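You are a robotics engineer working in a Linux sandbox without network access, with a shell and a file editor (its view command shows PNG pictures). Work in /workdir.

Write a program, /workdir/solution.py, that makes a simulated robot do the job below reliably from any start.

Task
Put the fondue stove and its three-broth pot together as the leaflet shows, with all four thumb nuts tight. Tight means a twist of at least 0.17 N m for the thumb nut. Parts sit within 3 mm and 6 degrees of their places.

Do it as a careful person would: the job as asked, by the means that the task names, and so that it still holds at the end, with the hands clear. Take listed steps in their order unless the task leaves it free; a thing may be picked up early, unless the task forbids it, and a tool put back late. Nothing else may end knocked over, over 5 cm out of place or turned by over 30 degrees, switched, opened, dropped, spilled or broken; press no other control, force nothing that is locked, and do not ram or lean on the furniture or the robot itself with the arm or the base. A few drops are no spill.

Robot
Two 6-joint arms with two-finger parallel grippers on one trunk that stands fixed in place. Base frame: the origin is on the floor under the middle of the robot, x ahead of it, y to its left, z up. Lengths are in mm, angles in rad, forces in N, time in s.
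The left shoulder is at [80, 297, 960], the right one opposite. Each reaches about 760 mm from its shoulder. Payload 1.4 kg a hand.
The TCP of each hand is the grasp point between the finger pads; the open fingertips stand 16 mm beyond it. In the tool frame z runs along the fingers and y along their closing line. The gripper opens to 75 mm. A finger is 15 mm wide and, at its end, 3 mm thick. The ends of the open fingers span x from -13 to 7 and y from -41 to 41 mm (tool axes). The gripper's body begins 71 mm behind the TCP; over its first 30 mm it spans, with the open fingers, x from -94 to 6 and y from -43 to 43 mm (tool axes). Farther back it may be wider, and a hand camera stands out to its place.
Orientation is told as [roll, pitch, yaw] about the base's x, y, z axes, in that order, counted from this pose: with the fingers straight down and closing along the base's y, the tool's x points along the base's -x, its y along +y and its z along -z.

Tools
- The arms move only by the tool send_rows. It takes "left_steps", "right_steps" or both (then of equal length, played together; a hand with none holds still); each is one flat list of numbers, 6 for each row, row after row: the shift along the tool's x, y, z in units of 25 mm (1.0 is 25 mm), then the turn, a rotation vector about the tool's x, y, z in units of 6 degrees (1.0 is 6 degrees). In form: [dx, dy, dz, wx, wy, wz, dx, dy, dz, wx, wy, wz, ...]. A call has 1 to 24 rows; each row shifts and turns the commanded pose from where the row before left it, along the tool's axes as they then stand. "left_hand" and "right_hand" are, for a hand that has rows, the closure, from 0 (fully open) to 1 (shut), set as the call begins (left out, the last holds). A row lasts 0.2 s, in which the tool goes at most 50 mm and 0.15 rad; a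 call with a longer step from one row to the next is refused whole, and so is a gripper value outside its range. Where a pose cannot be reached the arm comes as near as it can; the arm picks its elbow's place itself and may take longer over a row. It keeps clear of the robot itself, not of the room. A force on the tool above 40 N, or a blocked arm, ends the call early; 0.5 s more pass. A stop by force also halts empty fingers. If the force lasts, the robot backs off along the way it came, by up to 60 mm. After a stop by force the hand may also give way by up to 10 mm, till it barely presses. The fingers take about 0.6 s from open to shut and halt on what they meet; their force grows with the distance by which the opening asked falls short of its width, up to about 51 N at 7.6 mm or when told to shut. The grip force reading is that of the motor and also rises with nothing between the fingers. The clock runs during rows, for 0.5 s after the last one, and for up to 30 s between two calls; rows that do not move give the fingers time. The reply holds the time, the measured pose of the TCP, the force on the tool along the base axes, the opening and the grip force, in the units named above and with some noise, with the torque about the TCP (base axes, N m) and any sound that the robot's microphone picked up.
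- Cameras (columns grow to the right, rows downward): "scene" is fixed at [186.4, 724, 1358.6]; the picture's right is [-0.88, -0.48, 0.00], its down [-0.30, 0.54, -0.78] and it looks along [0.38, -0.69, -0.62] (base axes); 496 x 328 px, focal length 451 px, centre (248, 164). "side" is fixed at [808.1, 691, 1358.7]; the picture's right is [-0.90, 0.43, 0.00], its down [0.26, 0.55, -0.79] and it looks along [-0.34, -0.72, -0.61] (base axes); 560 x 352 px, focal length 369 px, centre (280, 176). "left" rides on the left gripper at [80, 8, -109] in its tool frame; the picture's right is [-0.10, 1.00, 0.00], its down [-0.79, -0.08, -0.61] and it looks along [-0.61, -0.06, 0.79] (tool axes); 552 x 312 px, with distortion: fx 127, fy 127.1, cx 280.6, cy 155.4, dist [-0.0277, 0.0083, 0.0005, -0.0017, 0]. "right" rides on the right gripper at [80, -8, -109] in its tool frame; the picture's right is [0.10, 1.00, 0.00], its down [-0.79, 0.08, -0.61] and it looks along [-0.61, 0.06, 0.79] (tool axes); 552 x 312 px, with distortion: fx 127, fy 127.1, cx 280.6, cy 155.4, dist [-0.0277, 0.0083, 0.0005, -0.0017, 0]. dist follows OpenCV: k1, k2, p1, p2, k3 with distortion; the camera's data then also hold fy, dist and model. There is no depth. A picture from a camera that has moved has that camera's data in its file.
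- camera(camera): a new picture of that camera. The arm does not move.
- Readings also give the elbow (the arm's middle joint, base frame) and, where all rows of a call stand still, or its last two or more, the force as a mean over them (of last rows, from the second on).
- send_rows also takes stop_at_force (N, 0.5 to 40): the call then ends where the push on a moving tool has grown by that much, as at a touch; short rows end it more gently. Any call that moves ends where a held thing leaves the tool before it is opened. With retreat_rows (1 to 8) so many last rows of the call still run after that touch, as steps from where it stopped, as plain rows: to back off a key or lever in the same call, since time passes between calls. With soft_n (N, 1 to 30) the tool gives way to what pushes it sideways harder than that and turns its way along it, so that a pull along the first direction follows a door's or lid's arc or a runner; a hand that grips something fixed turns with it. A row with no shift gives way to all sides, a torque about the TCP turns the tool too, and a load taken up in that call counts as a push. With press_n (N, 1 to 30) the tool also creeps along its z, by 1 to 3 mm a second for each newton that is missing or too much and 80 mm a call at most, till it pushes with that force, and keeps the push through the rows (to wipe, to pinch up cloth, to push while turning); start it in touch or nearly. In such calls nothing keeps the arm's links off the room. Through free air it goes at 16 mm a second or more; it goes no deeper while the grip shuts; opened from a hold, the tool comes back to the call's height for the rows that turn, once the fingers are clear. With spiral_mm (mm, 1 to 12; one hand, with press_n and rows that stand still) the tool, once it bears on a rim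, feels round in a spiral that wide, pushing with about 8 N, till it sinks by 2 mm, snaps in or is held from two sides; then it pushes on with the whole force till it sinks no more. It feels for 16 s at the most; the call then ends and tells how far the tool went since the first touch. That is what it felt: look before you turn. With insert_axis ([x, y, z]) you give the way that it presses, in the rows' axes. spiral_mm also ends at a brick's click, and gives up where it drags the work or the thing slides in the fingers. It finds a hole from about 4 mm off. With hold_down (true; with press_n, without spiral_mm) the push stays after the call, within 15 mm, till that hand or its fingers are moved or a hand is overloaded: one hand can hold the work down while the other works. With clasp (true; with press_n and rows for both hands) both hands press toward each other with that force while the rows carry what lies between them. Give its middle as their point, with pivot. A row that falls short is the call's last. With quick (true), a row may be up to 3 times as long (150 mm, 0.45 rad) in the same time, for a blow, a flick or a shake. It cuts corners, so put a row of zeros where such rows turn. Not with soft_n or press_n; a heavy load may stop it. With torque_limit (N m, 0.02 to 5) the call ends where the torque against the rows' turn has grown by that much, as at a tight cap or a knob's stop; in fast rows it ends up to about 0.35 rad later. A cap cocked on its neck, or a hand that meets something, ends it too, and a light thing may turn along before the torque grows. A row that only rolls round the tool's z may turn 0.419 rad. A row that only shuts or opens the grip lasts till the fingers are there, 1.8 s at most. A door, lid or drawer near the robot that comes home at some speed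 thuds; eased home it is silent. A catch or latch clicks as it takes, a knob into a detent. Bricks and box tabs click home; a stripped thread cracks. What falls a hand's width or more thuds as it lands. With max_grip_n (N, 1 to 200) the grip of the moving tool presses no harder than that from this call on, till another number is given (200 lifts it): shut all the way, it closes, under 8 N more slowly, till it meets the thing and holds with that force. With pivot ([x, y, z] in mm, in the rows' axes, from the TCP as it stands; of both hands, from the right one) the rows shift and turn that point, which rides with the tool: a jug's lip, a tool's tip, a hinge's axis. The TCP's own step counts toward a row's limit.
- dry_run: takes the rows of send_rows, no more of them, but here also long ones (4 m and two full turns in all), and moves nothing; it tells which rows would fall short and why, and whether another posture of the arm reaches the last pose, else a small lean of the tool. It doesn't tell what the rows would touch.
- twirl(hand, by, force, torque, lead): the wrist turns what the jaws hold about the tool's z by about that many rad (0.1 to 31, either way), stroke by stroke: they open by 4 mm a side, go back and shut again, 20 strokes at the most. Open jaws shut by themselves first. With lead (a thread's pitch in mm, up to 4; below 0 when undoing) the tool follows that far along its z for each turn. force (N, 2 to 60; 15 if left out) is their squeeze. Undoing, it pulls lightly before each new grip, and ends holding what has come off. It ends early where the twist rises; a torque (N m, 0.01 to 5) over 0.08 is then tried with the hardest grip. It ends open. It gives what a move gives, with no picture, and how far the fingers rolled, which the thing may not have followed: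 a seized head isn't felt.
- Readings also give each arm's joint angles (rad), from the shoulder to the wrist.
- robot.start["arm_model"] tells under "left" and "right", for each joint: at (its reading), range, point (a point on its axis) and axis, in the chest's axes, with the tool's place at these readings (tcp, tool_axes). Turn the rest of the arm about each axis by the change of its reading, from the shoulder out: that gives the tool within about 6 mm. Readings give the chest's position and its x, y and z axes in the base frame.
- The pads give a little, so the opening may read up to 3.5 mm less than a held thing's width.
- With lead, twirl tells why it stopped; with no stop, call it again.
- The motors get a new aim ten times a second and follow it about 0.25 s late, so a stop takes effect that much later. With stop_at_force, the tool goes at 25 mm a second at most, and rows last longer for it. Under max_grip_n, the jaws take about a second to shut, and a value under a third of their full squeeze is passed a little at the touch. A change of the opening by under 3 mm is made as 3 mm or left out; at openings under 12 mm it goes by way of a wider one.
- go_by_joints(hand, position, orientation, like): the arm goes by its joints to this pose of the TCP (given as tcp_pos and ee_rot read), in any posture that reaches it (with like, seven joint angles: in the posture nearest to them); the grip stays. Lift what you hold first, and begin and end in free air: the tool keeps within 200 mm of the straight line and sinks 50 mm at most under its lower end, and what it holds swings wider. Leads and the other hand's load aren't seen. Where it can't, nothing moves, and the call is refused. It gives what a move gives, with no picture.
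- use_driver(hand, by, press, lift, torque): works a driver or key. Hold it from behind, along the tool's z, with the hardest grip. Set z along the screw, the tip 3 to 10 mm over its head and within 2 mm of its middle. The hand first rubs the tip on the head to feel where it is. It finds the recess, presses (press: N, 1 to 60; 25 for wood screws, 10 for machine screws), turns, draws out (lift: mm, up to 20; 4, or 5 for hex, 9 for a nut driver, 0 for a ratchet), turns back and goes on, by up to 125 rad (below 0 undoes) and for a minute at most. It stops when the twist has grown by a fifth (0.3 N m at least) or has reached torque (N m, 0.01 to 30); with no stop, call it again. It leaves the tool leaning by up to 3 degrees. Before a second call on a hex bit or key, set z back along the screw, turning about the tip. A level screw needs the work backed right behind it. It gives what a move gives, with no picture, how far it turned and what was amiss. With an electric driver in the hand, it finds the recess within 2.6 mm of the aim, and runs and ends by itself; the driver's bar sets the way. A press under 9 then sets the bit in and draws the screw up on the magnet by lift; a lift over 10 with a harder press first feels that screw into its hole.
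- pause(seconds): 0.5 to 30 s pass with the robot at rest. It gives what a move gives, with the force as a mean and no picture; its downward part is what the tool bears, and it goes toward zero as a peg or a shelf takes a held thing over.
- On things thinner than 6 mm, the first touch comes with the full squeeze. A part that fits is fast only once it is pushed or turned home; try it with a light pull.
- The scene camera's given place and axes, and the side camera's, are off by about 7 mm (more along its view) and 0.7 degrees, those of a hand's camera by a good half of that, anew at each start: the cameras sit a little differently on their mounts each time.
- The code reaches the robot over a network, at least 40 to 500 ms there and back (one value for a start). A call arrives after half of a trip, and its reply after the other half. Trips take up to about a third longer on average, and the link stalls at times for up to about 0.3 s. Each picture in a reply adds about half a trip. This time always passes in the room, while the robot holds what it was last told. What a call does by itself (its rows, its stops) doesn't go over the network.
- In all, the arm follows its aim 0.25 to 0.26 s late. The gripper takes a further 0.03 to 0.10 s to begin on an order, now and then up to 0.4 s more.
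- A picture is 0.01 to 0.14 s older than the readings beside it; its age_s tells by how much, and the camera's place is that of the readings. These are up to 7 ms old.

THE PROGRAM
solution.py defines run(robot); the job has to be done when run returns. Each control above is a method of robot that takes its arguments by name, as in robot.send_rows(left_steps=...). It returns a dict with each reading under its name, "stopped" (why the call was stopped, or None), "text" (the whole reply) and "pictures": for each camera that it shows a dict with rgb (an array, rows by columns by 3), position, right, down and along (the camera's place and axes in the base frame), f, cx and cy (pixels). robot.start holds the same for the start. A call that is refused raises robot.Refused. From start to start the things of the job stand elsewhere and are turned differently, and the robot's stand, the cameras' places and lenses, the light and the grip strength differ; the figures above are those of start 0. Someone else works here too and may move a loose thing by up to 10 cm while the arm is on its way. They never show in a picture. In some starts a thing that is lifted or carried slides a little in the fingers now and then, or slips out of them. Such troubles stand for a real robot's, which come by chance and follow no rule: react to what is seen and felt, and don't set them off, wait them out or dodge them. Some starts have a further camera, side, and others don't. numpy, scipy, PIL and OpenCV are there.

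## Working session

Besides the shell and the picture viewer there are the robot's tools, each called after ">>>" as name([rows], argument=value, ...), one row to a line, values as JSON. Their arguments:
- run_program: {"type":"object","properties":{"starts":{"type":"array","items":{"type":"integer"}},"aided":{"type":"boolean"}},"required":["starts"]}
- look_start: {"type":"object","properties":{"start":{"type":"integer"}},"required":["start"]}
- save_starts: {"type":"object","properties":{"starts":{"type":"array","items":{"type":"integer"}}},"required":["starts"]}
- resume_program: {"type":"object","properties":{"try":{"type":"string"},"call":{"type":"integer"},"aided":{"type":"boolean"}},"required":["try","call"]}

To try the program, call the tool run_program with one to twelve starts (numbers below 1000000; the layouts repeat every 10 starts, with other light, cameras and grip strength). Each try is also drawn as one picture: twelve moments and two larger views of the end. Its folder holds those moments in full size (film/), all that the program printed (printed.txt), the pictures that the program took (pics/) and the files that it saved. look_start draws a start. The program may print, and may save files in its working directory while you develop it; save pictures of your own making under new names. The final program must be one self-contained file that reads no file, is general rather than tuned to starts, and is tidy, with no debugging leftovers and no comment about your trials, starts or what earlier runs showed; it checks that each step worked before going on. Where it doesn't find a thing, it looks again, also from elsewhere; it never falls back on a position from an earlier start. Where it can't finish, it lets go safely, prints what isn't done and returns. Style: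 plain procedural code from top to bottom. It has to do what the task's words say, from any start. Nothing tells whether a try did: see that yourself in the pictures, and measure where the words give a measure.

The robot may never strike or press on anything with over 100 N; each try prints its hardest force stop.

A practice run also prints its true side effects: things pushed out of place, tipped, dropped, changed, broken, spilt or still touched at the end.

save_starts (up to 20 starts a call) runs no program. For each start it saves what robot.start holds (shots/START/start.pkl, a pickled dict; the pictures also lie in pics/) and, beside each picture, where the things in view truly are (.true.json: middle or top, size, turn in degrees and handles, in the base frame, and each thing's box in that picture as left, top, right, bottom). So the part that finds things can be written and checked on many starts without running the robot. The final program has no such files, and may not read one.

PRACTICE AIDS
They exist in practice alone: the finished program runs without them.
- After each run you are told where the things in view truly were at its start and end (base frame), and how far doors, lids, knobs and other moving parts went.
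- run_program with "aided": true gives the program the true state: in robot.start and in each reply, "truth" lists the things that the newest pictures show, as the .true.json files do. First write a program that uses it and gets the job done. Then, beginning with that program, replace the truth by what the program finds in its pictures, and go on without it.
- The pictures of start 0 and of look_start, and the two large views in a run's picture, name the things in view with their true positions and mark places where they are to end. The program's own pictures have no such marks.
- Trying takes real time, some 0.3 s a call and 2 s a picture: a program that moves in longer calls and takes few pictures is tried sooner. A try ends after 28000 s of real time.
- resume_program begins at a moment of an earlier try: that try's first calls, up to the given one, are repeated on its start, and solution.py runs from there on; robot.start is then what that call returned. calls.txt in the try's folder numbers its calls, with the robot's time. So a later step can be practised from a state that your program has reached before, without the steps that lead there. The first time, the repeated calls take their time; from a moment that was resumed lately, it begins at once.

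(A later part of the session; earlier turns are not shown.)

```bash
cd /workdir; ls; wc -l src/*.py z_run.py devlog.py mk.sh; cat mk.sh; cat z_run.py; cat devlog.py
```

```text
calib.py
dev.py
dev_shapes0.py
devba.py
devlog.py
e1.py
e2.py
e3.py
e4.py
e5.py
e6.py
exp_lib.py
kin.py
leaf.py
mk.sh
mont.py
pics
runs
shots
show.py
solution.py
src
src_v1
start0
t1.py
t10.py
t11.py
t12.py
t13.py
t14.py
t15.py
t16.py
t17.py
t2.py
t3.py
t4.py
t5.py
t6.py
t7.py
t8.py
t9.py
txt.py
up.py
v
z_run.py
  109 src/a_math.py
   43 src/b0_solids.py
   41 src/b1_shapes.py
   51 src/b2_kinds.py
  206 src/c_see.py
  194 src/d_arm.py
  203 src/e_track.py
  134 src/f_find.py
  260 src/g_plan.py
  107 src/h_survey.py
  405 src/i_work.py
   16 z_run.py
   45 devlog.py
    9 mk.sh
 1823 total
# mk.sh [run file] [state file to resume from]
cd /workdir; cat src/*.py ${1:-z_run.py} devlog.py > solution.py
if [ -n "$2" ]; then python - "$2" <<'PY'
import sys,base64,zlib,re
f=sys.argv[1];s=open('solution.py').read()
open('solution.py','w').write(s.replace('#STATE',"_BASE = %s; _STATE = %r"%(re.search(r'state_(\d+)',f)[1],base64.b64encode(zlib.compress(open(f,'rb').read())).decode())))
PY
fi
python -m pyflakes solution.py 2>/dev/null | grep -v redefinition | head; python -c "import solution"


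def begin(robot):
    connect(robot)
    start_tracking(robot.start)
    survey()
    WORLD.update(seats=list_seats(), failed=[], first_place=pose_of(PARTS[0])[:3, 3])


def run(robot):
    begin(robot)
    assemble()
    for arm in ARMS.values():
        send_home(arm)
    undone = [seat["kind"] for seat in WORLD["seats"] if not seat["done"]]
    print("Not done: " + ", ".join(undone) if undone else "The stove is put together.")

# ---- development wrapper (not in the final program)
import pickle as _pickle, time as _time, traceback as _tb
np.set_printoptions(precision=1, suppress=True, linewidth=170)
_LOG = []; _NOTES = []; _SEEN = {}
def err(P): return np.r_[P[:3, 3], rotvec(P) / DEG]
def note(*a): _NOTES.append(f'{len(_LOG) - 1} ' + ' '.join(' '.join(str(x).split()).replace('[ ', '[').replace(' ]', ']') if isinstance(x, np.ndarray) else str(x) for x in a))
def _strip(r):
    r = dict(r); r['pictures'] = {c: {k: v for k, v in p.items() if k != 'rgb'} for c, p in r.get('pictures', {}).items()}
    return r
class _Spy:
    def __init__(s, robot): s.r = robot; s.start = robot.start; s.Refused = robot.Refused; _LOG.append(('start', {}, _strip(robot.start)))
    def __getattr__(s, n):
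        def f(**k):
            r = getattr(s.r, n)(**k); _LOG.append((n, k, _strip(r)))
            if r.get('stopped'): note('STOP', r['stopped'])
            if 'out of reach' in r.get('text', ''): note('REACH', r['text'].split('out of reach')[1][35:140])
            return r
        return f
_digest = digest
def digest(view, *a):
    _digest(view, *a); arm = view['camera']['carrier']
    _SEEN[len(_LOG) - 1] = dict(pose=view['pose'], tool=tool(arm) if arm else None, things=[(t['kind'], t['pose'], t.get('support'), t.get('shown'), t['offset'][1, 3]) for t in scene_for(view)])
_fill = fill
def fill(seat):
    if _LOG[-1][0] != 'start': _pickle.dump(({k: v for k, v in WORLD.items() if k not in ('robot', 'reply')}, ARMS, CAMERAS, PARTS), open(f'state_{len(_LOG) - 1 + _BASE}.pkl', 'wb'))
    return _fill(seat)
_BASE = 0; _STATE = None
#STATE
if _STATE:
    import base64 as _b64, zlib as _z
    def begin(robot):
        w, a, c, p = _pickle.loads(_z.decompress(_b64.b64decode(_STATE)))
        WORLD.update(w, robot=robot); ARMS.update(a); CAMERAS.update(c); PARTS[:] = p
        for part in PARTS: part['shape'] = SHAPES[part['kind']]
        for seat in WORLD['seats']:
            if not seat['done']: seat.update(SEATS[seat['kind']]); seat['offset'][2, 3] = seat['height']
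_run = run
def run(robot):
    t0 = _time.time(); c0 = _time.process_time()
    try: _run(_Spy(robot))
    except BaseException: print(_tb.format_exc()[-900:])
    finally:
        _pickle.dump(_LOG, open('log.pkl', 'wb')); _pickle.dump(_SEEN, open('seen.pkl', 'wb')); open('notes.txt', 'w').write('\n'.join(_NOTES) + '\n')
        print('DEV calls', len(_LOG), 'pics', sum(n == 'camera' for n, k, r in _LOG), 'real', round(_time.time() - t0), 'cpu', round(_time.process_time() - c0))
```

```bash
cd /workdir; cat src/a_math.py src/b0*.py src/b1*.py src/b2*.py
```

```text
import cv2
import numpy as np
from scipy import ndimage
from scipy.spatial import ConvexHull, cKDTree
from scipy.spatial.transform import Rotation

# ---------------------------------------------------------------- frames

DEG = np.pi / 180
UP = np.array([0.0, 0.0, 1.0])
TABLE = 740.0
FINGERS_DOWN = np.diag([-1.0, 1.0, -1.0])


def check(condition, trouble):
    if not condition:
        raise RuntimeError(trouble)


def rot(vector):
    vector = np.array(vector, float)
    return Rotation.from_rotvec(vector.reshape(-1, 3)).as_matrix().reshape(vector.shape + (3,))


def rotvec(matrix):
    return Rotation.from_matrix(matrix[..., :3, :3]).as_rotvec()


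def frame(position=(0, 0, 0), axes=np.eye(3)):
    position = np.asarray(position, float)
    pose = np.zeros(np.broadcast_shapes(position.shape[:-1], axes.shape[:-2]) + (4, 4))
    pose[..., :3, :3], pose[..., :3, 3], pose[..., 3, 3] = axes, position, 1
    return pose


def squared(axes):
    u, _, vt = np.linalg.svd(np.column_stack(axes))
    return u @ vt


def upright(x, y, z, yaw=0.0):
    return frame((x, y, z), rot(UP * yaw))


def inv(pose):
    return np.linalg.inv(pose)


def apply(pose, points):
    return np.asarray(points, float) @ pose[:3, :3].T + pose[:3, 3]


def nudged(pose, step):
    """The pose shifted by step[:3] and turned about its own origin by step[3:], in base axes."""
    return frame(pose[..., :3, 3] + step[..., :3], rot(step[..., 3:]) @ pose[..., :3, :3])


def gap(pose, other):
    """The step that nudges other onto pose."""
    turn = pose[..., :3, :3] @ np.swapaxes(other[..., :3, :3], -1, -2)
    return np.concatenate([pose[..., :3, 3] - other[..., :3, 3], rotvec(turn)], -1)


def shifted(pose, shift):
    return frame(pose[..., :3, 3] + shift, pose[..., :3, :3])


def skew(vector):
    return np.cross(np.eye(3), vector)


def adjoint(pose):
    """Takes a small shift and turn in a pose's own axes to the same motion about the base frame's origin."""
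    axes = pose[:3, :3]
    return np.block([[axes, skew(pose[:3, 3]) @ axes], [np.zeros((3, 3)), axes]])


def yaw_of(pose):
    return np.arctan2(pose[1, 0] - pose[0, 1], pose[0, 0] + pose[1, 1])


def lean_of(pose):
    return np.arccos(np.clip(pose[2, 2], -1, 1))


def wrap(angle, period=2 * np.pi):
    return (angle + period / 2) % period - period / 2


def norm(vectors):
    return np.linalg.norm(vectors, axis=-1)


def unit(vectors):
    return vectors / np.maximum(norm(vectors), 1e-9)[..., None]


def heading(angle):
    return np.stack([np.cos(angle), np.sin(angle), np.zeros_like(angle, float)], -1)


def bearing(vectors):
    return np.arctan2(vectors[..., 1], vectors[..., 0])


def aimed(course, tilt):
    """The tool's axes with the jaws closing level and the fingers leaning by tilt toward the course."""
    course, tilt = np.broadcast_arrays(course, tilt)
    return rot(np.multiply.outer(course, UP)) @ rot(np.multiply.outer(tilt, [0, -1, 0])) @ FINGERS_DOWN

# ---------------------------------------------------------------- shapes
# A look has a colour, on a table of brightness 160, and spreads of log brightness and of two hues.

LOOKS = {"unknown": None, "blind": None, "mirror": None, "rod": None,
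         "table": ((160, 160, 157), (0.6, 0.06, 0.08)), "black": ((30, 30, 31), (0.5, 0.12, 0.12)),
         "finger": ((40, 40, 40), (0.5, 0.12, 0.12)), "slate": ((82, 85, 90), (0.4, 0.06, 0.07)),
         "steel": ((108, 108, 115), (0.55, 0.05, 0.07)),
         "dim": ((84, 84, 91), (0.55, 0.05, 0.07)), "blue": ((42, 72, 118), (0.6, 0.25, 0.35)),
         "paste": ((65, 140, 205), (0.5, 0.2, 0.25)), "brass": ((108, 85, 37), (0.6, 0.12, 0.22)),
         "wood": ((108, 81, 57), (0.5, 0.1, 0.14)), "hole": ((45, 32, 18), (0.9, 0.3, 0.4)),
         "red": ((100, 47, 45), (0.5, 0.35, 0.2)), "cream": ((120, 114, 99), (0.5, 0.07, 0.08))}
LOOK = {name: k for k, name in enumerate(LOOKS)}
VAGUE = np.array([look is None for look in LOOKS.values()])
COLOURS, SPREADS = np.array([look or ((0, 0, 0), (1, 1, 1)) for look in LOOKS.values()]).swapaxes(0, 1)


def lathe(profile, looks, at=(0, 0)):
    """A turned solid: its profile of (radius, height) runs outward below and upward outside."""
    profile = np.array(profile, float)
    low, high = profile[:, 1].min(), profile[:, 1].max()
    at = np.array([at[0], at[1], 0.0])
    circles = profile[:-1] if np.all(profile[0] == profile[-1]) else profile
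    return {"profile": profile, "at": at, "circles": circles[circles[:, 0] > 0],
            "looks": np.array([LOOK[name] for name in looks]),
            "middle": at + UP * (low + high) / 2, "reach": np.hypot(profile[:, 0].max(), (high - low) / 2)}


def block(corners, look):
    """A convex solid round its corners."""
    corners = np.array(corners, float)
    hull = ConvexHull(corners)
    edges = [corners[np.delete(face, j)] for k, face in enumerate(hull.simplices)
             for j, other in enumerate(hull.neighbors[k])
             if other > k and hull.equations[k, :3] @ hull.equations[other, :3] < 0.9999]
    middle = corners.mean(0)
    return {"planes": np.unique(hull.equations.round(6), axis=0), "edges": edges, "corners": corners,
            "looks": np.array([LOOK[look]]), "middle": middle, "reach": norm(corners - middle).max()}


def slab(middle, half, look, yaw=0.0):
    signs = np.array([(x, y, z) for x in (-1, 1) for y in (-1, 1) for z in (-1, 1)])
    return block(apply(upright(*middle, yaw), signs * half), look)


def mirrored(corners, side, look):
    return [block([(x, side * y, z) for x, y, z in corners], look)]


CORNERS = np.array([(67.0, 67.0), (67.0, -67.0), (-67.0, 67.0), (-67.0, -67.0)])
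SHAPES = {
    "base": [slab((0, 0, 9), (87.5, 87.5, 9), "slate"), lathe([(48.5, 18.05), (0, 18.05)], ["mirror"])]
            + [lathe([(3, 18), (3, 119), (0, 119)], ["rod"] * 2, corner) for corner in CORNERS],
    "dish": [lathe([(0, 0), (47, 0), (47, 20), (44, 20), (44, 4), (34, 4), (34, 10), (30.5, 10), (30.5, 4), (0, 4)],
                   ["mirror", "mirror", "steel", "dim", "dim", "dim", "steel", "dim", "dim"])],
    "cup": [lathe([(0, 0), (29, 0), (29, 28), (26, 28), (26, 4), (0, 4)], ["black"] * 5)],
    "tin": [lathe([(0, 0), (25, 0), (25, 38), (21, 38), (0, 38)], ["blue", "blue", "blue", "paste"])],
    "cover": [lathe([(26, 0), (29, 0), (29, 19), (14, 19), (14, 16), (26, 16), (26, 0)], ["brass"] * 6)],
    "snuffer": [lathe([(0, 0), (12, 0), (12, 4), (25, 6.5), (25, 8), (7.5, 8.5), (7.5, 22), (0, 22)],
                      ["dim"] * 3 + ["steel"] * 2 + ["black"] * 2)],
    "leg": [lathe([(4.4, 0), (11, 0), (11, 80), (4.4, 80), (4.4, 0)], ["wood"] * 3 + ["hole"])],
    "ring": [lathe([(57, 0), (76, 0), (76, 10), (57, 10), (57, 0)], ["black"] * 4)]
            + [lathe([(4, 0), (12.5, 0), (12.5, 10), (4, 10), (4, 0)], ["black"] * 4, corner) for corner in CORNERS]
            + [slab((*0.84 * corner, 5), (7, 7, 5), "black", bearing(corner)) for corner in CORNERS],
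    "nut": [lathe([(3, 0), (12.5, 0), (12.5, 12.6), (3, 13), (3, 0)], ["brass"] * 3 + ["hole"])],
    "pot": [lathe([(0, 0), (55, 0), (55, 7), (66, 7), (70, 12), (70, 90), (67.5, 90), (67, 11), (0, 11)],
                  ["red"] * 6 + ["cream"] * 2)]
           + [slab((side * 84, 0, 69), (16, 15, 5), "black") for side in (-1, 1)],
    "divider": [lathe([(0, 76), (8.5, 76), (8.5, 96), (0, 96)], ["black"] * 3)]
               + [slab(33 * heading(turn) + 33 * UP, (33, 1, 33), "mirror", turn) for turn in np.radians([0, 120, 240])],
    "guard": [lathe([(64, 0), (72, 8), (47, 14), (47, 23), (43, 23), (43, 11), (64, 0)],
                    ["dim", "steel", "mirror", "steel", "mirror", "dim"])],
}
FINGER_TIP = [(7, 0, 16), (7, 2.3, 16), (-4, 0, 16), (-4, 2, 16), (-16, 0, 3.6), (-16, 2, 3.6)]
FINGER_WAIST = [(7, 0, -10.7), (7, 7.2, -10.7), (-25.3, 0, -10.7), (-25.3, 3, -10.7)]
FINGER_ROOT = [(7, 0, -48), (7, 22.7, -48), (-49, 0, -48), (-49, 10, -48)]
FINGER_MOUNT = [(x, y, z) for x in (9, -90) for y in (-2, 28) for z in (-46, -75)]
FINGER_HULL = FINGER_MOUNT + [(x, y, 22) for x in (12, -12) for y in (-5, 9)]
FINGERS = {side: mirrored(FINGER_TIP + FINGER_WAIST, side, "finger") + mirrored(FINGER_WAIST + FINGER_ROOT, side, "finger")
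           + mirrored(FINGER_MOUNT, side, "blind") for side in (-1, 1)}
FINGER_BLINDS = {side: mirrored(FINGER_HULL, side, "blind") for side in (-1, 1)}
HAND = [slab((-43, 0, -80), (53, 50, 23), "blind"), slab((-43, 0, -150), (34, 34, 50), "blind")]
HAND_CAMERA = {side: [block(apply(frame((86.7, 8 * side, -117.7), rot((0, -0.66, 0))), slab((0, 0, 0), (15, 15, 15), "blind")["corners"]),
                            "blind"), slab((40, 5 * side, -118), (50, 12, 9), "blind")] for side in (-1, 1)}

# foot: radius on the table; period: degrees after which it looks the same (0: round);
# sure, likely: the scores that count as a find in one picture and in several.
KINDS = {
    "base": dict(count=1, foot=87, period=90, sure=0.42, likely=0.3),
    "pot": dict(count=1, foot=63, period=180, sure=0.33, likely=0.22),
    "ring": dict(count=1, foot=75, period=90, sure=0.45, likely=0.35),
    "tin": dict(count=1, foot=25, period=0, sure=0.4, likely=0.3),
    "cover": dict(count=1, foot=29, period=0, sure=0.4, likely=0.3),
    "cup": dict(count=1, foot=29, period=0, sure=0.5, likely=0.35),
    "snuffer": dict(count=1, foot=25, period=0, sure=0.5, likely=0.3),
    "guard": dict(count=1, foot=72, period=0, sure=0.4, likely=0.22),
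    "dish": dict(count=1, foot=45, period=0, sure=0.4, likely=0.24),
    "leg": dict(count=4, foot=11, period=0, sure=0.4, likely=0.27),
    "nut": dict(count=4, foot=12, period=0, sure=0.4, likely=0.3),
    "divider": dict(count=1, foot=20, period=120, sure=0.4, likely=0.28),
}
ROOM = (230, -640), (870, 540)

# width: what lies between the pads; opening: on the way there; low, top: the heights between which the pads hold;
# wall: for a part that is held by its wall, that wall's radius.
GRIPS = {
    "base": dict(width=6, opening=30, low=42, top=70),
    "dish": dict(width=3, opening=17, low=8, top=20, wall=45.5),
    "cup": dict(width=58, opening=75, low=11, top=28),
    "tin": dict(width=50, opening=67, low=27, top=38),
    "cover": dict(width=58, opening=75, low=3, top=19),
    "snuffer": dict(width=15, opening=33, low=10, top=22),
    "leg": dict(width=22, opening=42, low=45, top=80),
    "ring": dict(width=18.5, opening=36, low=1.5, top=10, wall=66),
    "nut": dict(width=25, opening=42, low=1.5, top=13),
    "pot": dict(width=4, opening=22, low=58, top=90, wall=68.5),
    "divider": dict(width=17, opening=35, low=74, top=96),
    "guard": dict(width=4, opening=20, low=15, top=23, wall=45),
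}

# The leaflet's steps in order. height: of the part's place above the table; entry: how far above
# that place it first meets its seat; yaw: its turn on the base, where that matters.
SEATS = {
    "dish": dict(on="base", height=12, entry=6),
    "cup": dict(on="dish", height=16, entry=6.5),
    "tin": dict(on="cup", height=20, entry=24),
    "cover": dict(on="tin", height=44, entry=14),
    "snuffer": dict(on="cover", height=59, entry=4),
    "leg": dict(on="base", height=18, entry=101),
    "ring": dict(on="base", height=98, entry=21),
    "nut": dict(on="base", height=114.5, entry=4.5),
    "pot": dict(on="ring", height=101, entry=7, yaw=90 * DEG),
    "divider": dict(on="pot", height=112, entry=79),
    "guard": dict(on="pot", height=183, entry=8),
}
```

```bash
cd /workdir; cat src/c_see.py src/d_arm.py
```

```text
# ---------------------------------------------------------------- pictures


def make_view(picture):
    """A picture with its camera's data, and its colours as brightness and two hues."""
    rgb = np.asarray(picture["rgb"], np.float32)
    pose = frame(picture["position"], squared([picture["right"], picture["down"], picture["along"]]))
    soft = cv2.GaussianBlur(rgb, (0, 0), 2)
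    plain = (soft.max(2) < 1.35 * soft.min(2)) & (soft.mean(2) > np.median(soft.mean(2))) & (soft.max(2) < 245)
    cast = np.median(soft[plain] / soft[plain].mean(1, keepdims=True), 0) if plain.sum() > 500 else np.ones(3)
    rgb = (rgb / cast).astype(np.float32)
    return {"pose": pose, "told": pose.copy(), "rgb": rgb, "tones": cv2.GaussianBlur(tones(rgb), (0, 0), 0.6),
            "focal": np.array([picture["f"], picture.get("fy", picture["f"])]),
            "centre": np.array([picture["cx"], picture["cy"]]) - 0.5,
            "dist": np.array(picture.get("dist", np.zeros(5)), float),
            "size": np.array(rgb.shape[1::-1]), "blinds": []}


def tones(rgb):
    red, green, blue = np.moveaxis(np.asarray(rgb, np.float32), -1, 0)
    return np.stack([(red + green + blue) / 3, 1.2 * (red - green), 0.6 * (red + green) - 1.2 * blue], -1)


TONES = tones(COLOURS)


def distort(view, flat):
    k1, k2, p1, p2, k3 = view["dist"]
    x, y = flat[..., 0], flat[..., 1]
    r2 = np.minimum(x * x + y * y, 8.0)
    gain = 1 + r2 * (k1 + r2 * (k2 + r2 * k3))
    return np.stack([x * gain + 2 * p1 * x * y + p2 * (r2 + 2 * x * x),
                     y * gain + p1 * (r2 + 2 * y * y) + 2 * p2 * x * y], -1)


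def project(view, points, pose=None):
    """The pixels of points; what lies behind the camera lands far outside the picture."""
    local = apply(inv(view["pose"] if pose is None else pose), points)
    pixels = distort(view, local[..., :2] / np.maximum(local[..., 2:], 1.0)) * view["focal"] + view["centre"]
    return np.where(local[..., 2:] > 5, pixels, -1e4)


def rays(view, pixels):
    seen = (np.asarray(pixels, float) - view["centre"]) / view["focal"]
    flat = seen.copy()
    for _ in range(12):
        flat += 0.6 * (seen - distort(view, flat))
    return unit(np.concatenate([flat, np.ones_like(flat[..., :1])], -1)) @ view["pose"][:3, :3].T


def within(view, pixels, margin=2.0):
    return np.all((pixels >= margin) & (pixels <= view["size"] - 1 - margin), -1)


def sample(image, pixels):
    shape = pixels.shape[:-1]
    spots = [pixels[..., 1].ravel(), pixels[..., 0].ravel()]
    if image.ndim == 2:
        return ndimage.map_coordinates(image, spots, order=1, mode="nearest").reshape(shape)
    return np.stack([sample(image[..., k], pixels) for k in range(image.shape[2])], -1)


# ---------------------------------------------------------------- what a camera should see


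def hit_lathe(solid, origin, directions):
    o = origin - solid["at"]
    r0, z0 = solid["profile"][:-1].T
    r1, z1 = solid["profile"][1:].T
    dx, dy, dz = directions.T[:, :, None]
    level = np.abs(z1 - z0) < 1e-6
    slope = (r1 - r0) / np.where(level, 1.0, z1 - z0)
    radius = r0 + slope * (o[2] - z0)
    a = dx * dx + dy * dy - (slope * dz) ** 2
    b = o[0] * dx + o[1] * dy - radius * slope * dz
    root = np.sqrt(b * b - a * (o[0] ** 2 + o[1] ** 2 - radius ** 2))
    best = np.full(a.shape, np.inf)
    for t in ((-b - root) / a, (-b + root) / a):
        z = o[2] + t * dz
        best = np.where(~level & (t > 1) & (t < best) & ((z - z0) * (z - z1) <= 0), t, best)
    t = (z0 - o[2]) / dz
    r = np.hypot(o[0] + t * dx, o[1] + t * dy)
    best = np.where(level & (t > 1) & ((r - r0) * (r - r1) <= 0), t, best)
    return best.min(1), solid["looks"][best.argmin(1)]


def hit_block(solid, origin, directions):
    normals, offsets = solid["planes"][:, :3], solid["planes"][:, 3]
    closing = directions @ normals.T
    t = -(normals @ origin + offsets) / closing
    enter = np.where(closing < 0, t, -np.inf).max(1)
    leave = np.where(closing >= 0, t, np.inf).min(1)
    return np.where((enter < leave) & (enter > 1), enter, np.inf), np.full(len(t), solid["looks"][0])


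def trace(things, origin, directions):
    """For each ray: how far it goes, the look of what it meets, and which thing that is (-1 for none)."""
    with np.errstate(all="ignore"):
        depth = np.where(directions[:, 2] < -1e-3, (TABLE - 0.3 - origin[2]) / directions[:, 2], np.inf)
        look = np.where(depth < 900, LOOK["table"], LOOK["unknown"])
        owner = np.full(len(directions), -1)
        for k, thing in enumerate(things):
            o, d = apply(inv(thing["pose"]), origin), directions @ thing["pose"][:3, :3]
            for solid in thing["shape"]:
                towards = solid["middle"] - o
                near = np.flatnonzero(towards @ towards - np.maximum(d @ towards, 0) ** 2 < solid["reach"] ** 2)
                if len(near):
                    t, looks = (hit_lathe if "profile" in solid else hit_block)(solid, o, d[near])
                    first = t < depth[near]
                    near = near[first]
                    depth[near], look[near], owner[near] = t[first], looks[first], k
    return depth, look, owner


def outline(shape, eye, spacing):
    """Points, with their tangents, on all lines of a shape that may show as edges to an eye in its frame."""
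    points, tangents = [], []

    def add_line(a, b):
        count = int(np.clip(round(norm(b - a) / spacing), 1, 40))
        points.append(a + np.outer((np.arange(count) + 0.5) / count, b - a))
        tangents.append(np.tile(unit(b - a), (count, 1)))

    for solid in shape:
        if "profile" not in solid:
            for a, b in solid["edges"]:
                add_line(a, b)
            continue
        o = eye - solid["at"]
        for radius, z in solid["circles"]:
            count = int(np.clip(2 * np.pi * radius / spacing, 10, 100))
            angles = np.arange(count) * 2 * np.pi / count
            points.append(solid["at"] + radius * heading(angles) + UP * z)
            tangents.append(heading(angles + np.pi / 2))
        for (r0, z0), (r1, z1) in zip(solid["profile"][:-1], solid["profile"][1:]):
            if z1 - z0 > 1.5:
                cosine = (r0 + (r1 - r0) / (z1 - z0) * (o[2] - z0)) / max(np.hypot(o[0], o[1]), 1e-6)
                for side in (-1, 1) if abs(cosine) < 1 else ():
                    out = heading(np.arctan2(o[1], o[0]) + side * np.arccos(cosine))
                    add_line(solid["at"] + r0 * out + UP * z0, solid["at"] + r1 * out + UP * z1)
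    return np.concatenate(points), np.concatenate(tangents)


def expected_edges(view, things, wanted, pixel_step=2.5):
    """The edges of the wanted things that the view should show, with the change of colour across each."""
    eye, axis = view["pose"][:3, 3], view["pose"][:3, 2]
    local, world, ahead, index = [], [], [], []
    for k in wanted:
        pose = things[k]["pose"]
        spacing = pixel_step * max((pose[:3, 3] - eye) @ axis, 70) / view["focal"][0]
        points, tangents = outline(things[k]["shape"], apply(inv(pose), eye), spacing)
        local.append(points)
        world.append(apply(pose, points))
        ahead.append(tangents @ pose[:3, :3].T)
        index.append(np.full(len(points), k))
    local, world, ahead, index = map(np.concatenate, (local, world, ahead, index))
    pixels = project(view, world)
    keep = within(view, pixels, 4)
    local, world, ahead, index, pixels = (a[keep] for a in (local, world, ahead, index, pixels))
    along = unit(project(view, world + 0.01 * ahead) - pixels)
    across = unit(np.cross(world - eye, ahead))
    normals = np.stack([-along[:, 1], along[:, 0]], 1)
    scale = np.sum((project(view, world + 0.01 * across) - pixels) * normals, 1) / 0.01
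    scale = np.where(np.abs(scale) < 1e-3, 1e-3, scale)
    offsets = np.array([-1.8, -0.01, 0.01, 1.8]) / scale[:, None]
    directions = unit((world - eye)[:, None] + offsets[..., None] * across[:, None])
    depth, look, owner = (a.reshape(-1, 4) for a in
                          trace(list(things) + view["blinds"], eye, directions.reshape(-1, 3)))
    behind = depth[:, 1:3] - norm(world - eye)[:, None]
    visible = (behind.min(1) > -3) & np.any((behind < 3) & (owner[:, 1:3] == index[:, None]), 1)
    visible &= (look[:, 1] != look[:, 2]) & np.all(look != LOOK["blind"], 1)
    change = TONES[look[:, 2]] - TONES[look[:, 1]]
    vague = VAGUE[look[:, 1]] | VAGUE[look[:, 2]]
    visible &= vague | (norm(change) > 15)
    clear = (look[:, 0] == look[:, 1]) & (look[:, 2] == look[:, 3])
    edges = {"local": local, "world": world, "thing": index, "pixel": pixels, "normal": normals,
             "change": unit(change), "vague": vague, "looks": look[:, 1:3], "slope": across * scale[:, None],
             "outward": (owner[:, 1] == index) * 1.0 - (owner[:, 2] == index),
             "worth": np.where(clear, 1.0, 0.4) * np.where(vague, 0.5, 1.0)}
    return {key: value[visible] for key, value in edges.items()}


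def edge_strength(view, edges, pixels, step=0.75):
    """How well the picture shows each expected edge at the given pixels (edges by trials by 2)."""
    normals = edges["normal"][:, None]
    low, high = sample(view["tones"], pixels - step * normals), sample(view["tones"], pixels + step * normals)
    change = (high - low) / (25 + (high[..., :1] + low[..., :1]).mean(1, keepdims=True) / 2)
    signed = np.sum(change * edges["change"][:, None], -1)
    return np.where(edges["vague"][:, None], 0.7 * norm(change), signed)


def match_edges(view, edges, reach):
    """Looks across each expected edge for the real one; gives how many pixels off it is and how much that counts."""
    shifts = np.arange(-reach - 0.5, reach + 0.75, 0.5)
    normals = edges["normal"][:, None]
    along = normals[..., ::-1] * [1, -1]
    line = edges["pixel"][:, None] + shifts[:, None] * normals
    strength = sum(edge_strength(view, edges, line + k * along) for k in (-0.8, 0.8)) / 2
    left, middle, right = strength[:, :-2], strength[:, 1:-1], strength[:, 2:]
    peaks = np.where((middle >= left) & (middle > right), np.clip(middle, 0, None), 0)
    best = np.argmax(np.sqrt(peaks) * np.exp(-0.5 * (shifts[1:-1] / reach) ** 2 * 2), 1)
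    rows = np.arange(len(best))
    a, b, c = left[rows, best], middle[rows, best], right[rows, best]
    shift = shifts[1:-1][best] + 0.25 * (a - c) / np.minimum(a - 2 * b + c, -1e-6)
    return np.clip(shift, -reach, reach), np.clip((peaks[rows, best] - 0.025) / 0.15, 0, 1) * edges["worth"]


# ---------------------------------------------------------------- arms

JOINTS = [0, 1, 3, 4, 5, 6]
LEVER = np.array([1, 1, 1, 200, 200, 200.0])
SIDES = {"left": 1, "right": -1}
WORLD = {}
ARMS = {}


def make_arm(start, name):
    model = start["arm_model"][name]
    chest = frame(start["chest position"], squared(start["chest axes"]))
    points = apply(chest, model["point"])[JOINTS]
    axes = unit(np.array(model["axis"])[JOINTS] @ chest[:3, :3].T)
    twists = np.zeros((6, 4, 4))
    for twist, point, axis in zip(twists, points, axes):
        twist[:3, :3], twist[:3, 3] = skew(axis), np.cross(point, axis)
    at = np.array(model["at"])[JOINTS]
    return {"name": name, "points": points, "axes": axes, "joints": twists, "at": at,
            "range": np.array(model["range"])[JOINTS].T, "tool": chest @ frame(model["tcp"], squared(model["tool_axes"])),
            "angles": at.copy(), "opening": 75, "load": None, "errors": np.zeros(6), "play": np.eye(4),
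            "aim": at.copy(), "way": np.zeros(6), "lag": np.outer([0, 1], [0.1, 0.3, 0.3, 0.8, 0.5, 0.6]) * DEG,
            "lag_cov": np.tile(np.diag([0.3, 0.4]) ** 2, (6, 1, 1)) * DEG ** 2}


def forward(arm, angles):
    """The TCP's pose and the joints' points and axes, for one set of joint angles or many."""
    pose, points, axes = np.eye(4) * np.ones(np.shape(angles)[:-1] + (1, 1)), [], []
    for k, twist in enumerate(arm["joints"]):
        points.append(pose[..., :3, :3] @ arm["points"][k] + pose[..., :3, 3])
        axes.append(pose[..., :3, :3] @ arm["axes"][k])
        turn = (angles[..., k] - arm["at"][k])[..., None, None]
        pose = pose @ (np.eye(4) + np.sin(turn) * twist + (1 - np.cos(turn)) * twist @ twist)
    return pose @ arm["tool"], np.stack(points, -2), np.stack(axes, -2)


def inverse(arm, poses, guess=None, rounds=25):
    """The joint angles for TCP poses, and by how many mm they miss."""
    angles = np.ones(poses.shape[:-2] + (1,)) * (arm["at"] if guess is None else guess)
    if guess is None:
        turn = bearing(poses[..., :3, 3] - 240 * poses[..., :3, 2] - arm["points"][0])
        angles[..., 0] += wrap(turn - bearing(arm["points"][3] - arm["points"][0])) * arm["axes"][0, 2]
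    for _ in range(rounds):
        pose, points, axes = forward(arm, angles)
        turn = np.cross(pose[..., :3, :3], poses[..., :3, :3], axis=-2).sum(-1) / 2
        miss = np.concatenate([poses[..., :3, 3] - pose[..., :3, 3], turn], -1) * LEVER
        if norm(miss).max() < 0.005:
            break
        slopes = np.concatenate([np.cross(axes, pose[..., None, :3, 3] - points), axes], -1) * LEVER
        step = np.linalg.solve(slopes @ np.swapaxes(slopes, -1, -2) + 30 * np.eye(6), slopes @ miss[..., None])[..., 0]
        angles = np.clip(angles + step / np.maximum(1, np.abs(step).max(-1, keepdims=True) / 0.3), *arm["range"])
    return angles, norm(miss)


def tool(arm, angles=None):
    """Where the TCP truly is, as far as the pictures have told."""
    return forward(arm, (arm["angles"] if angles is None else angles) + arm["errors"])[0] @ arm["play"]


def solve(arm, poses, guess=None):
    """The joint readings at which the TCP truly has these poses, and by how many mm they miss."""
    angles, miss = inverse(arm, poses @ inv(arm["play"]), guess)
    return angles - arm["errors"], miss


def take_readings(reply):
    WORLD["reply"] = reply
    for name, arm in ARMS.items():
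        axes = Rotation.from_euler("xyz", reply[name + "_ee_rot"]).as_matrix() @ FINGERS_DOWN
        arm["angles"] = inverse(arm, frame(reply[name + "_tcp_pos"], axes), np.array(reply[name + "_joint angles"])[JOINTS])[0]
        arm["width"] = reply[name + "_gripper_width"]


def rows_along(arm, track):
    """The rows that lead an arm along joint angles; each joint is told to run ahead by what its friction costs."""
    rows, pose = [], arm["told"]
    for angles in track:
        arm["way"] = np.clip(arm["way"] + (angles - arm["aim"]) / (0.04 * DEG), -1, 1)
        arm["aim"] = angles
        ahead = forward(arm, angles + arm["lag"][0] + arm["lag"][1] * arm["way"])[0]
        step = inv(pose) @ ahead
        row = np.r_[step[:3, 3], rotvec(step)]
        row /= max(1, norm(row[:3]) / 49, norm(row[3:]) / 0.148)
        pose = pose @ frame(row[:3], rot(row[3:]))
        rows += [float(x) for x in np.r_[row[:3] / 25, row[3:] / (6 * DEG)]]
    arm["told"] = pose
    return rows


def learn_lag(arm, travel):
    """Refines, after a move in free air, each joint's sag under load and its friction's dead band."""
    lag = inverse(arm, arm["told"], arm["angles"])[0] - arm["angles"]
    for k, cov in enumerate(arm["lag_cov"]):
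        cov[0, 0] += (0.03 * DEG) ** 2 + (0.004 * norm(travel)) ** 2
        cov[1, 1] += (0.01 * DEG) ** 2 + (0.002 * norm(travel)) ** 2
        if abs(travel[k]) > 0.15 * DEG and abs(lag[k]) < 5 * DEG:
            sense = np.array([1, arm["way"][k]])
            gain = cov @ sense / (sense @ cov @ sense + (0.15 * DEG) ** 2)
            arm["lag"][:, k] += gain * (lag[k] - sense @ arm["lag"][:, k])
            cov -= np.outer(gain, sense @ cov)
    arm["lag"][1] = np.maximum(arm["lag"][1], 0.03 * DEG)


def start_afresh(arm):
    """After a stop the robot's commanded pose is the measured one."""
    arm["aim"], arm["way"], arm["told"] = arm["angles"], np.zeros(6), forward(arm, arm["angles"])[0]


def holding(arm):
    return arm["load"] is not None and abs(arm["width"] - arm["held"]) < max(0.6 * arm["held"], 0.5)


def play(tracks, opening=None, **options):
    """Leads arms along tracks of joint angles. Tells whether a limit on torque ended the move."""
    count = max(len(track) for track in tracks.values()) + 1
    for first in range(0, count, 24):
        orders = dict(options)
        for name, track in tracks.items():
            numbers = np.minimum(np.arange(first, min(first + 24, count)), len(track) - 1)
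            orders[name + "_steps"] = rows_along(ARMS[name], np.asarray(track)[numbers])
            if opening is not None:
                ARMS[name]["opening"] = opening
                orders[name + "_hand"] = 1 - opening / 75
        reply = WORLD["robot"].send_rows(**orders)
        take_readings(reply)
        for name in tracks if reply["stopped"] or "out of reach" in reply["text"] else ():
            start_afresh(ARMS[name])
        for name in tracks:
            check(not ARMS[name]["load"] or holding(ARMS[name]), f"a part slipped out of the {name} hand")
        if reply["stopped"]:
            check("torque" in reply["stopped"], reply["stopped"])
            return True
    return False


def between(poses, pace):
    """Poses along straight lines through the given ones, at most pace mm apart; a turn counts at a lever."""
    steps = []
    for start, end in zip(poses[:-1], poses[1:]):
        step = gap(end, start)
        count = int(max(norm(step[:3]), 280 * norm(step[3:])) / pace) + 1
        steps.append(nudged(start, np.outer(np.arange(1, count + 1) / count, step)))
    return np.concatenate(steps)


def track_through(arm, poses, pace):
    arm["aim"] = arm["angles"]
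    return solve(arm, between([tool(arm)] + list(poses), pace), arm["aim"])[0]


def glide(goals, pace=30, free=True, **options):
    """Moves hands, each through its list of poses; free tells that they touch nothing."""
    before = {name: ARMS[name]["angles"] for name in goals}
    stopped = play({name: track_through(ARMS[name], poses, pace) for name, poses in goals.items()}, **options)
    for name in goals if free and not stopped else ():
        learn_lag(ARMS[name], ARMS[name]["angles"] - before[name])
    return stopped


def settle(arm, goal, slack, tries=4):
    """Brings the TCP to a pose in small steps, till it is within so many mm of it."""
    for _ in range(tries):
        if norm(gap(goal, tool(arm)) * [1, 1, 0.5, 60, 60, 60]) < slack:
            break
        glide({arm["name"]: [goal]}, pace=8)


def creep(arm, point, shift):
    """Shifts a point that rides with the hand by a few mm. Only the first three joints turn, as they stick least."""
    _, points, axes = forward(arm, arm["angles"] + arm["errors"])
    slopes = np.cross(axes[:3], point - points[:3])
    step = np.linalg.solve(slopes @ slopes.T + 100 * np.eye(3), slopes @ shift)
    step[(step * arm["way"][:3] < 0) & (np.abs(step) * norm(slopes) < 0.35)] = 0
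    arm["aim"] = inverse(arm, arm["told"], arm["angles"])[0] - arm["lag"][0] - arm["lag"][1] * arm["way"]
    play({arm["name"]: [arm["aim"] + np.r_[step, 0, 0, 0]]})


def set_jaws(arm, opening):
    arm["opening"] = opening
    reply = WORLD["robot"].send_rows(**{arm["name"] + "_steps": [0.0] * 6, arm["name"] + "_hand": 1 - opening / 75})
    take_readings(reply)
    if reply["stopped"]:
        start_afresh(arm)


def connect(robot):
    WORLD.clear()
    WORLD["robot"] = robot
    for name in SIDES:
        ARMS[name] = make_arm(robot.start, name)
    take_readings(robot.start)
    for arm in ARMS.values():
        start_afresh(arm)
```

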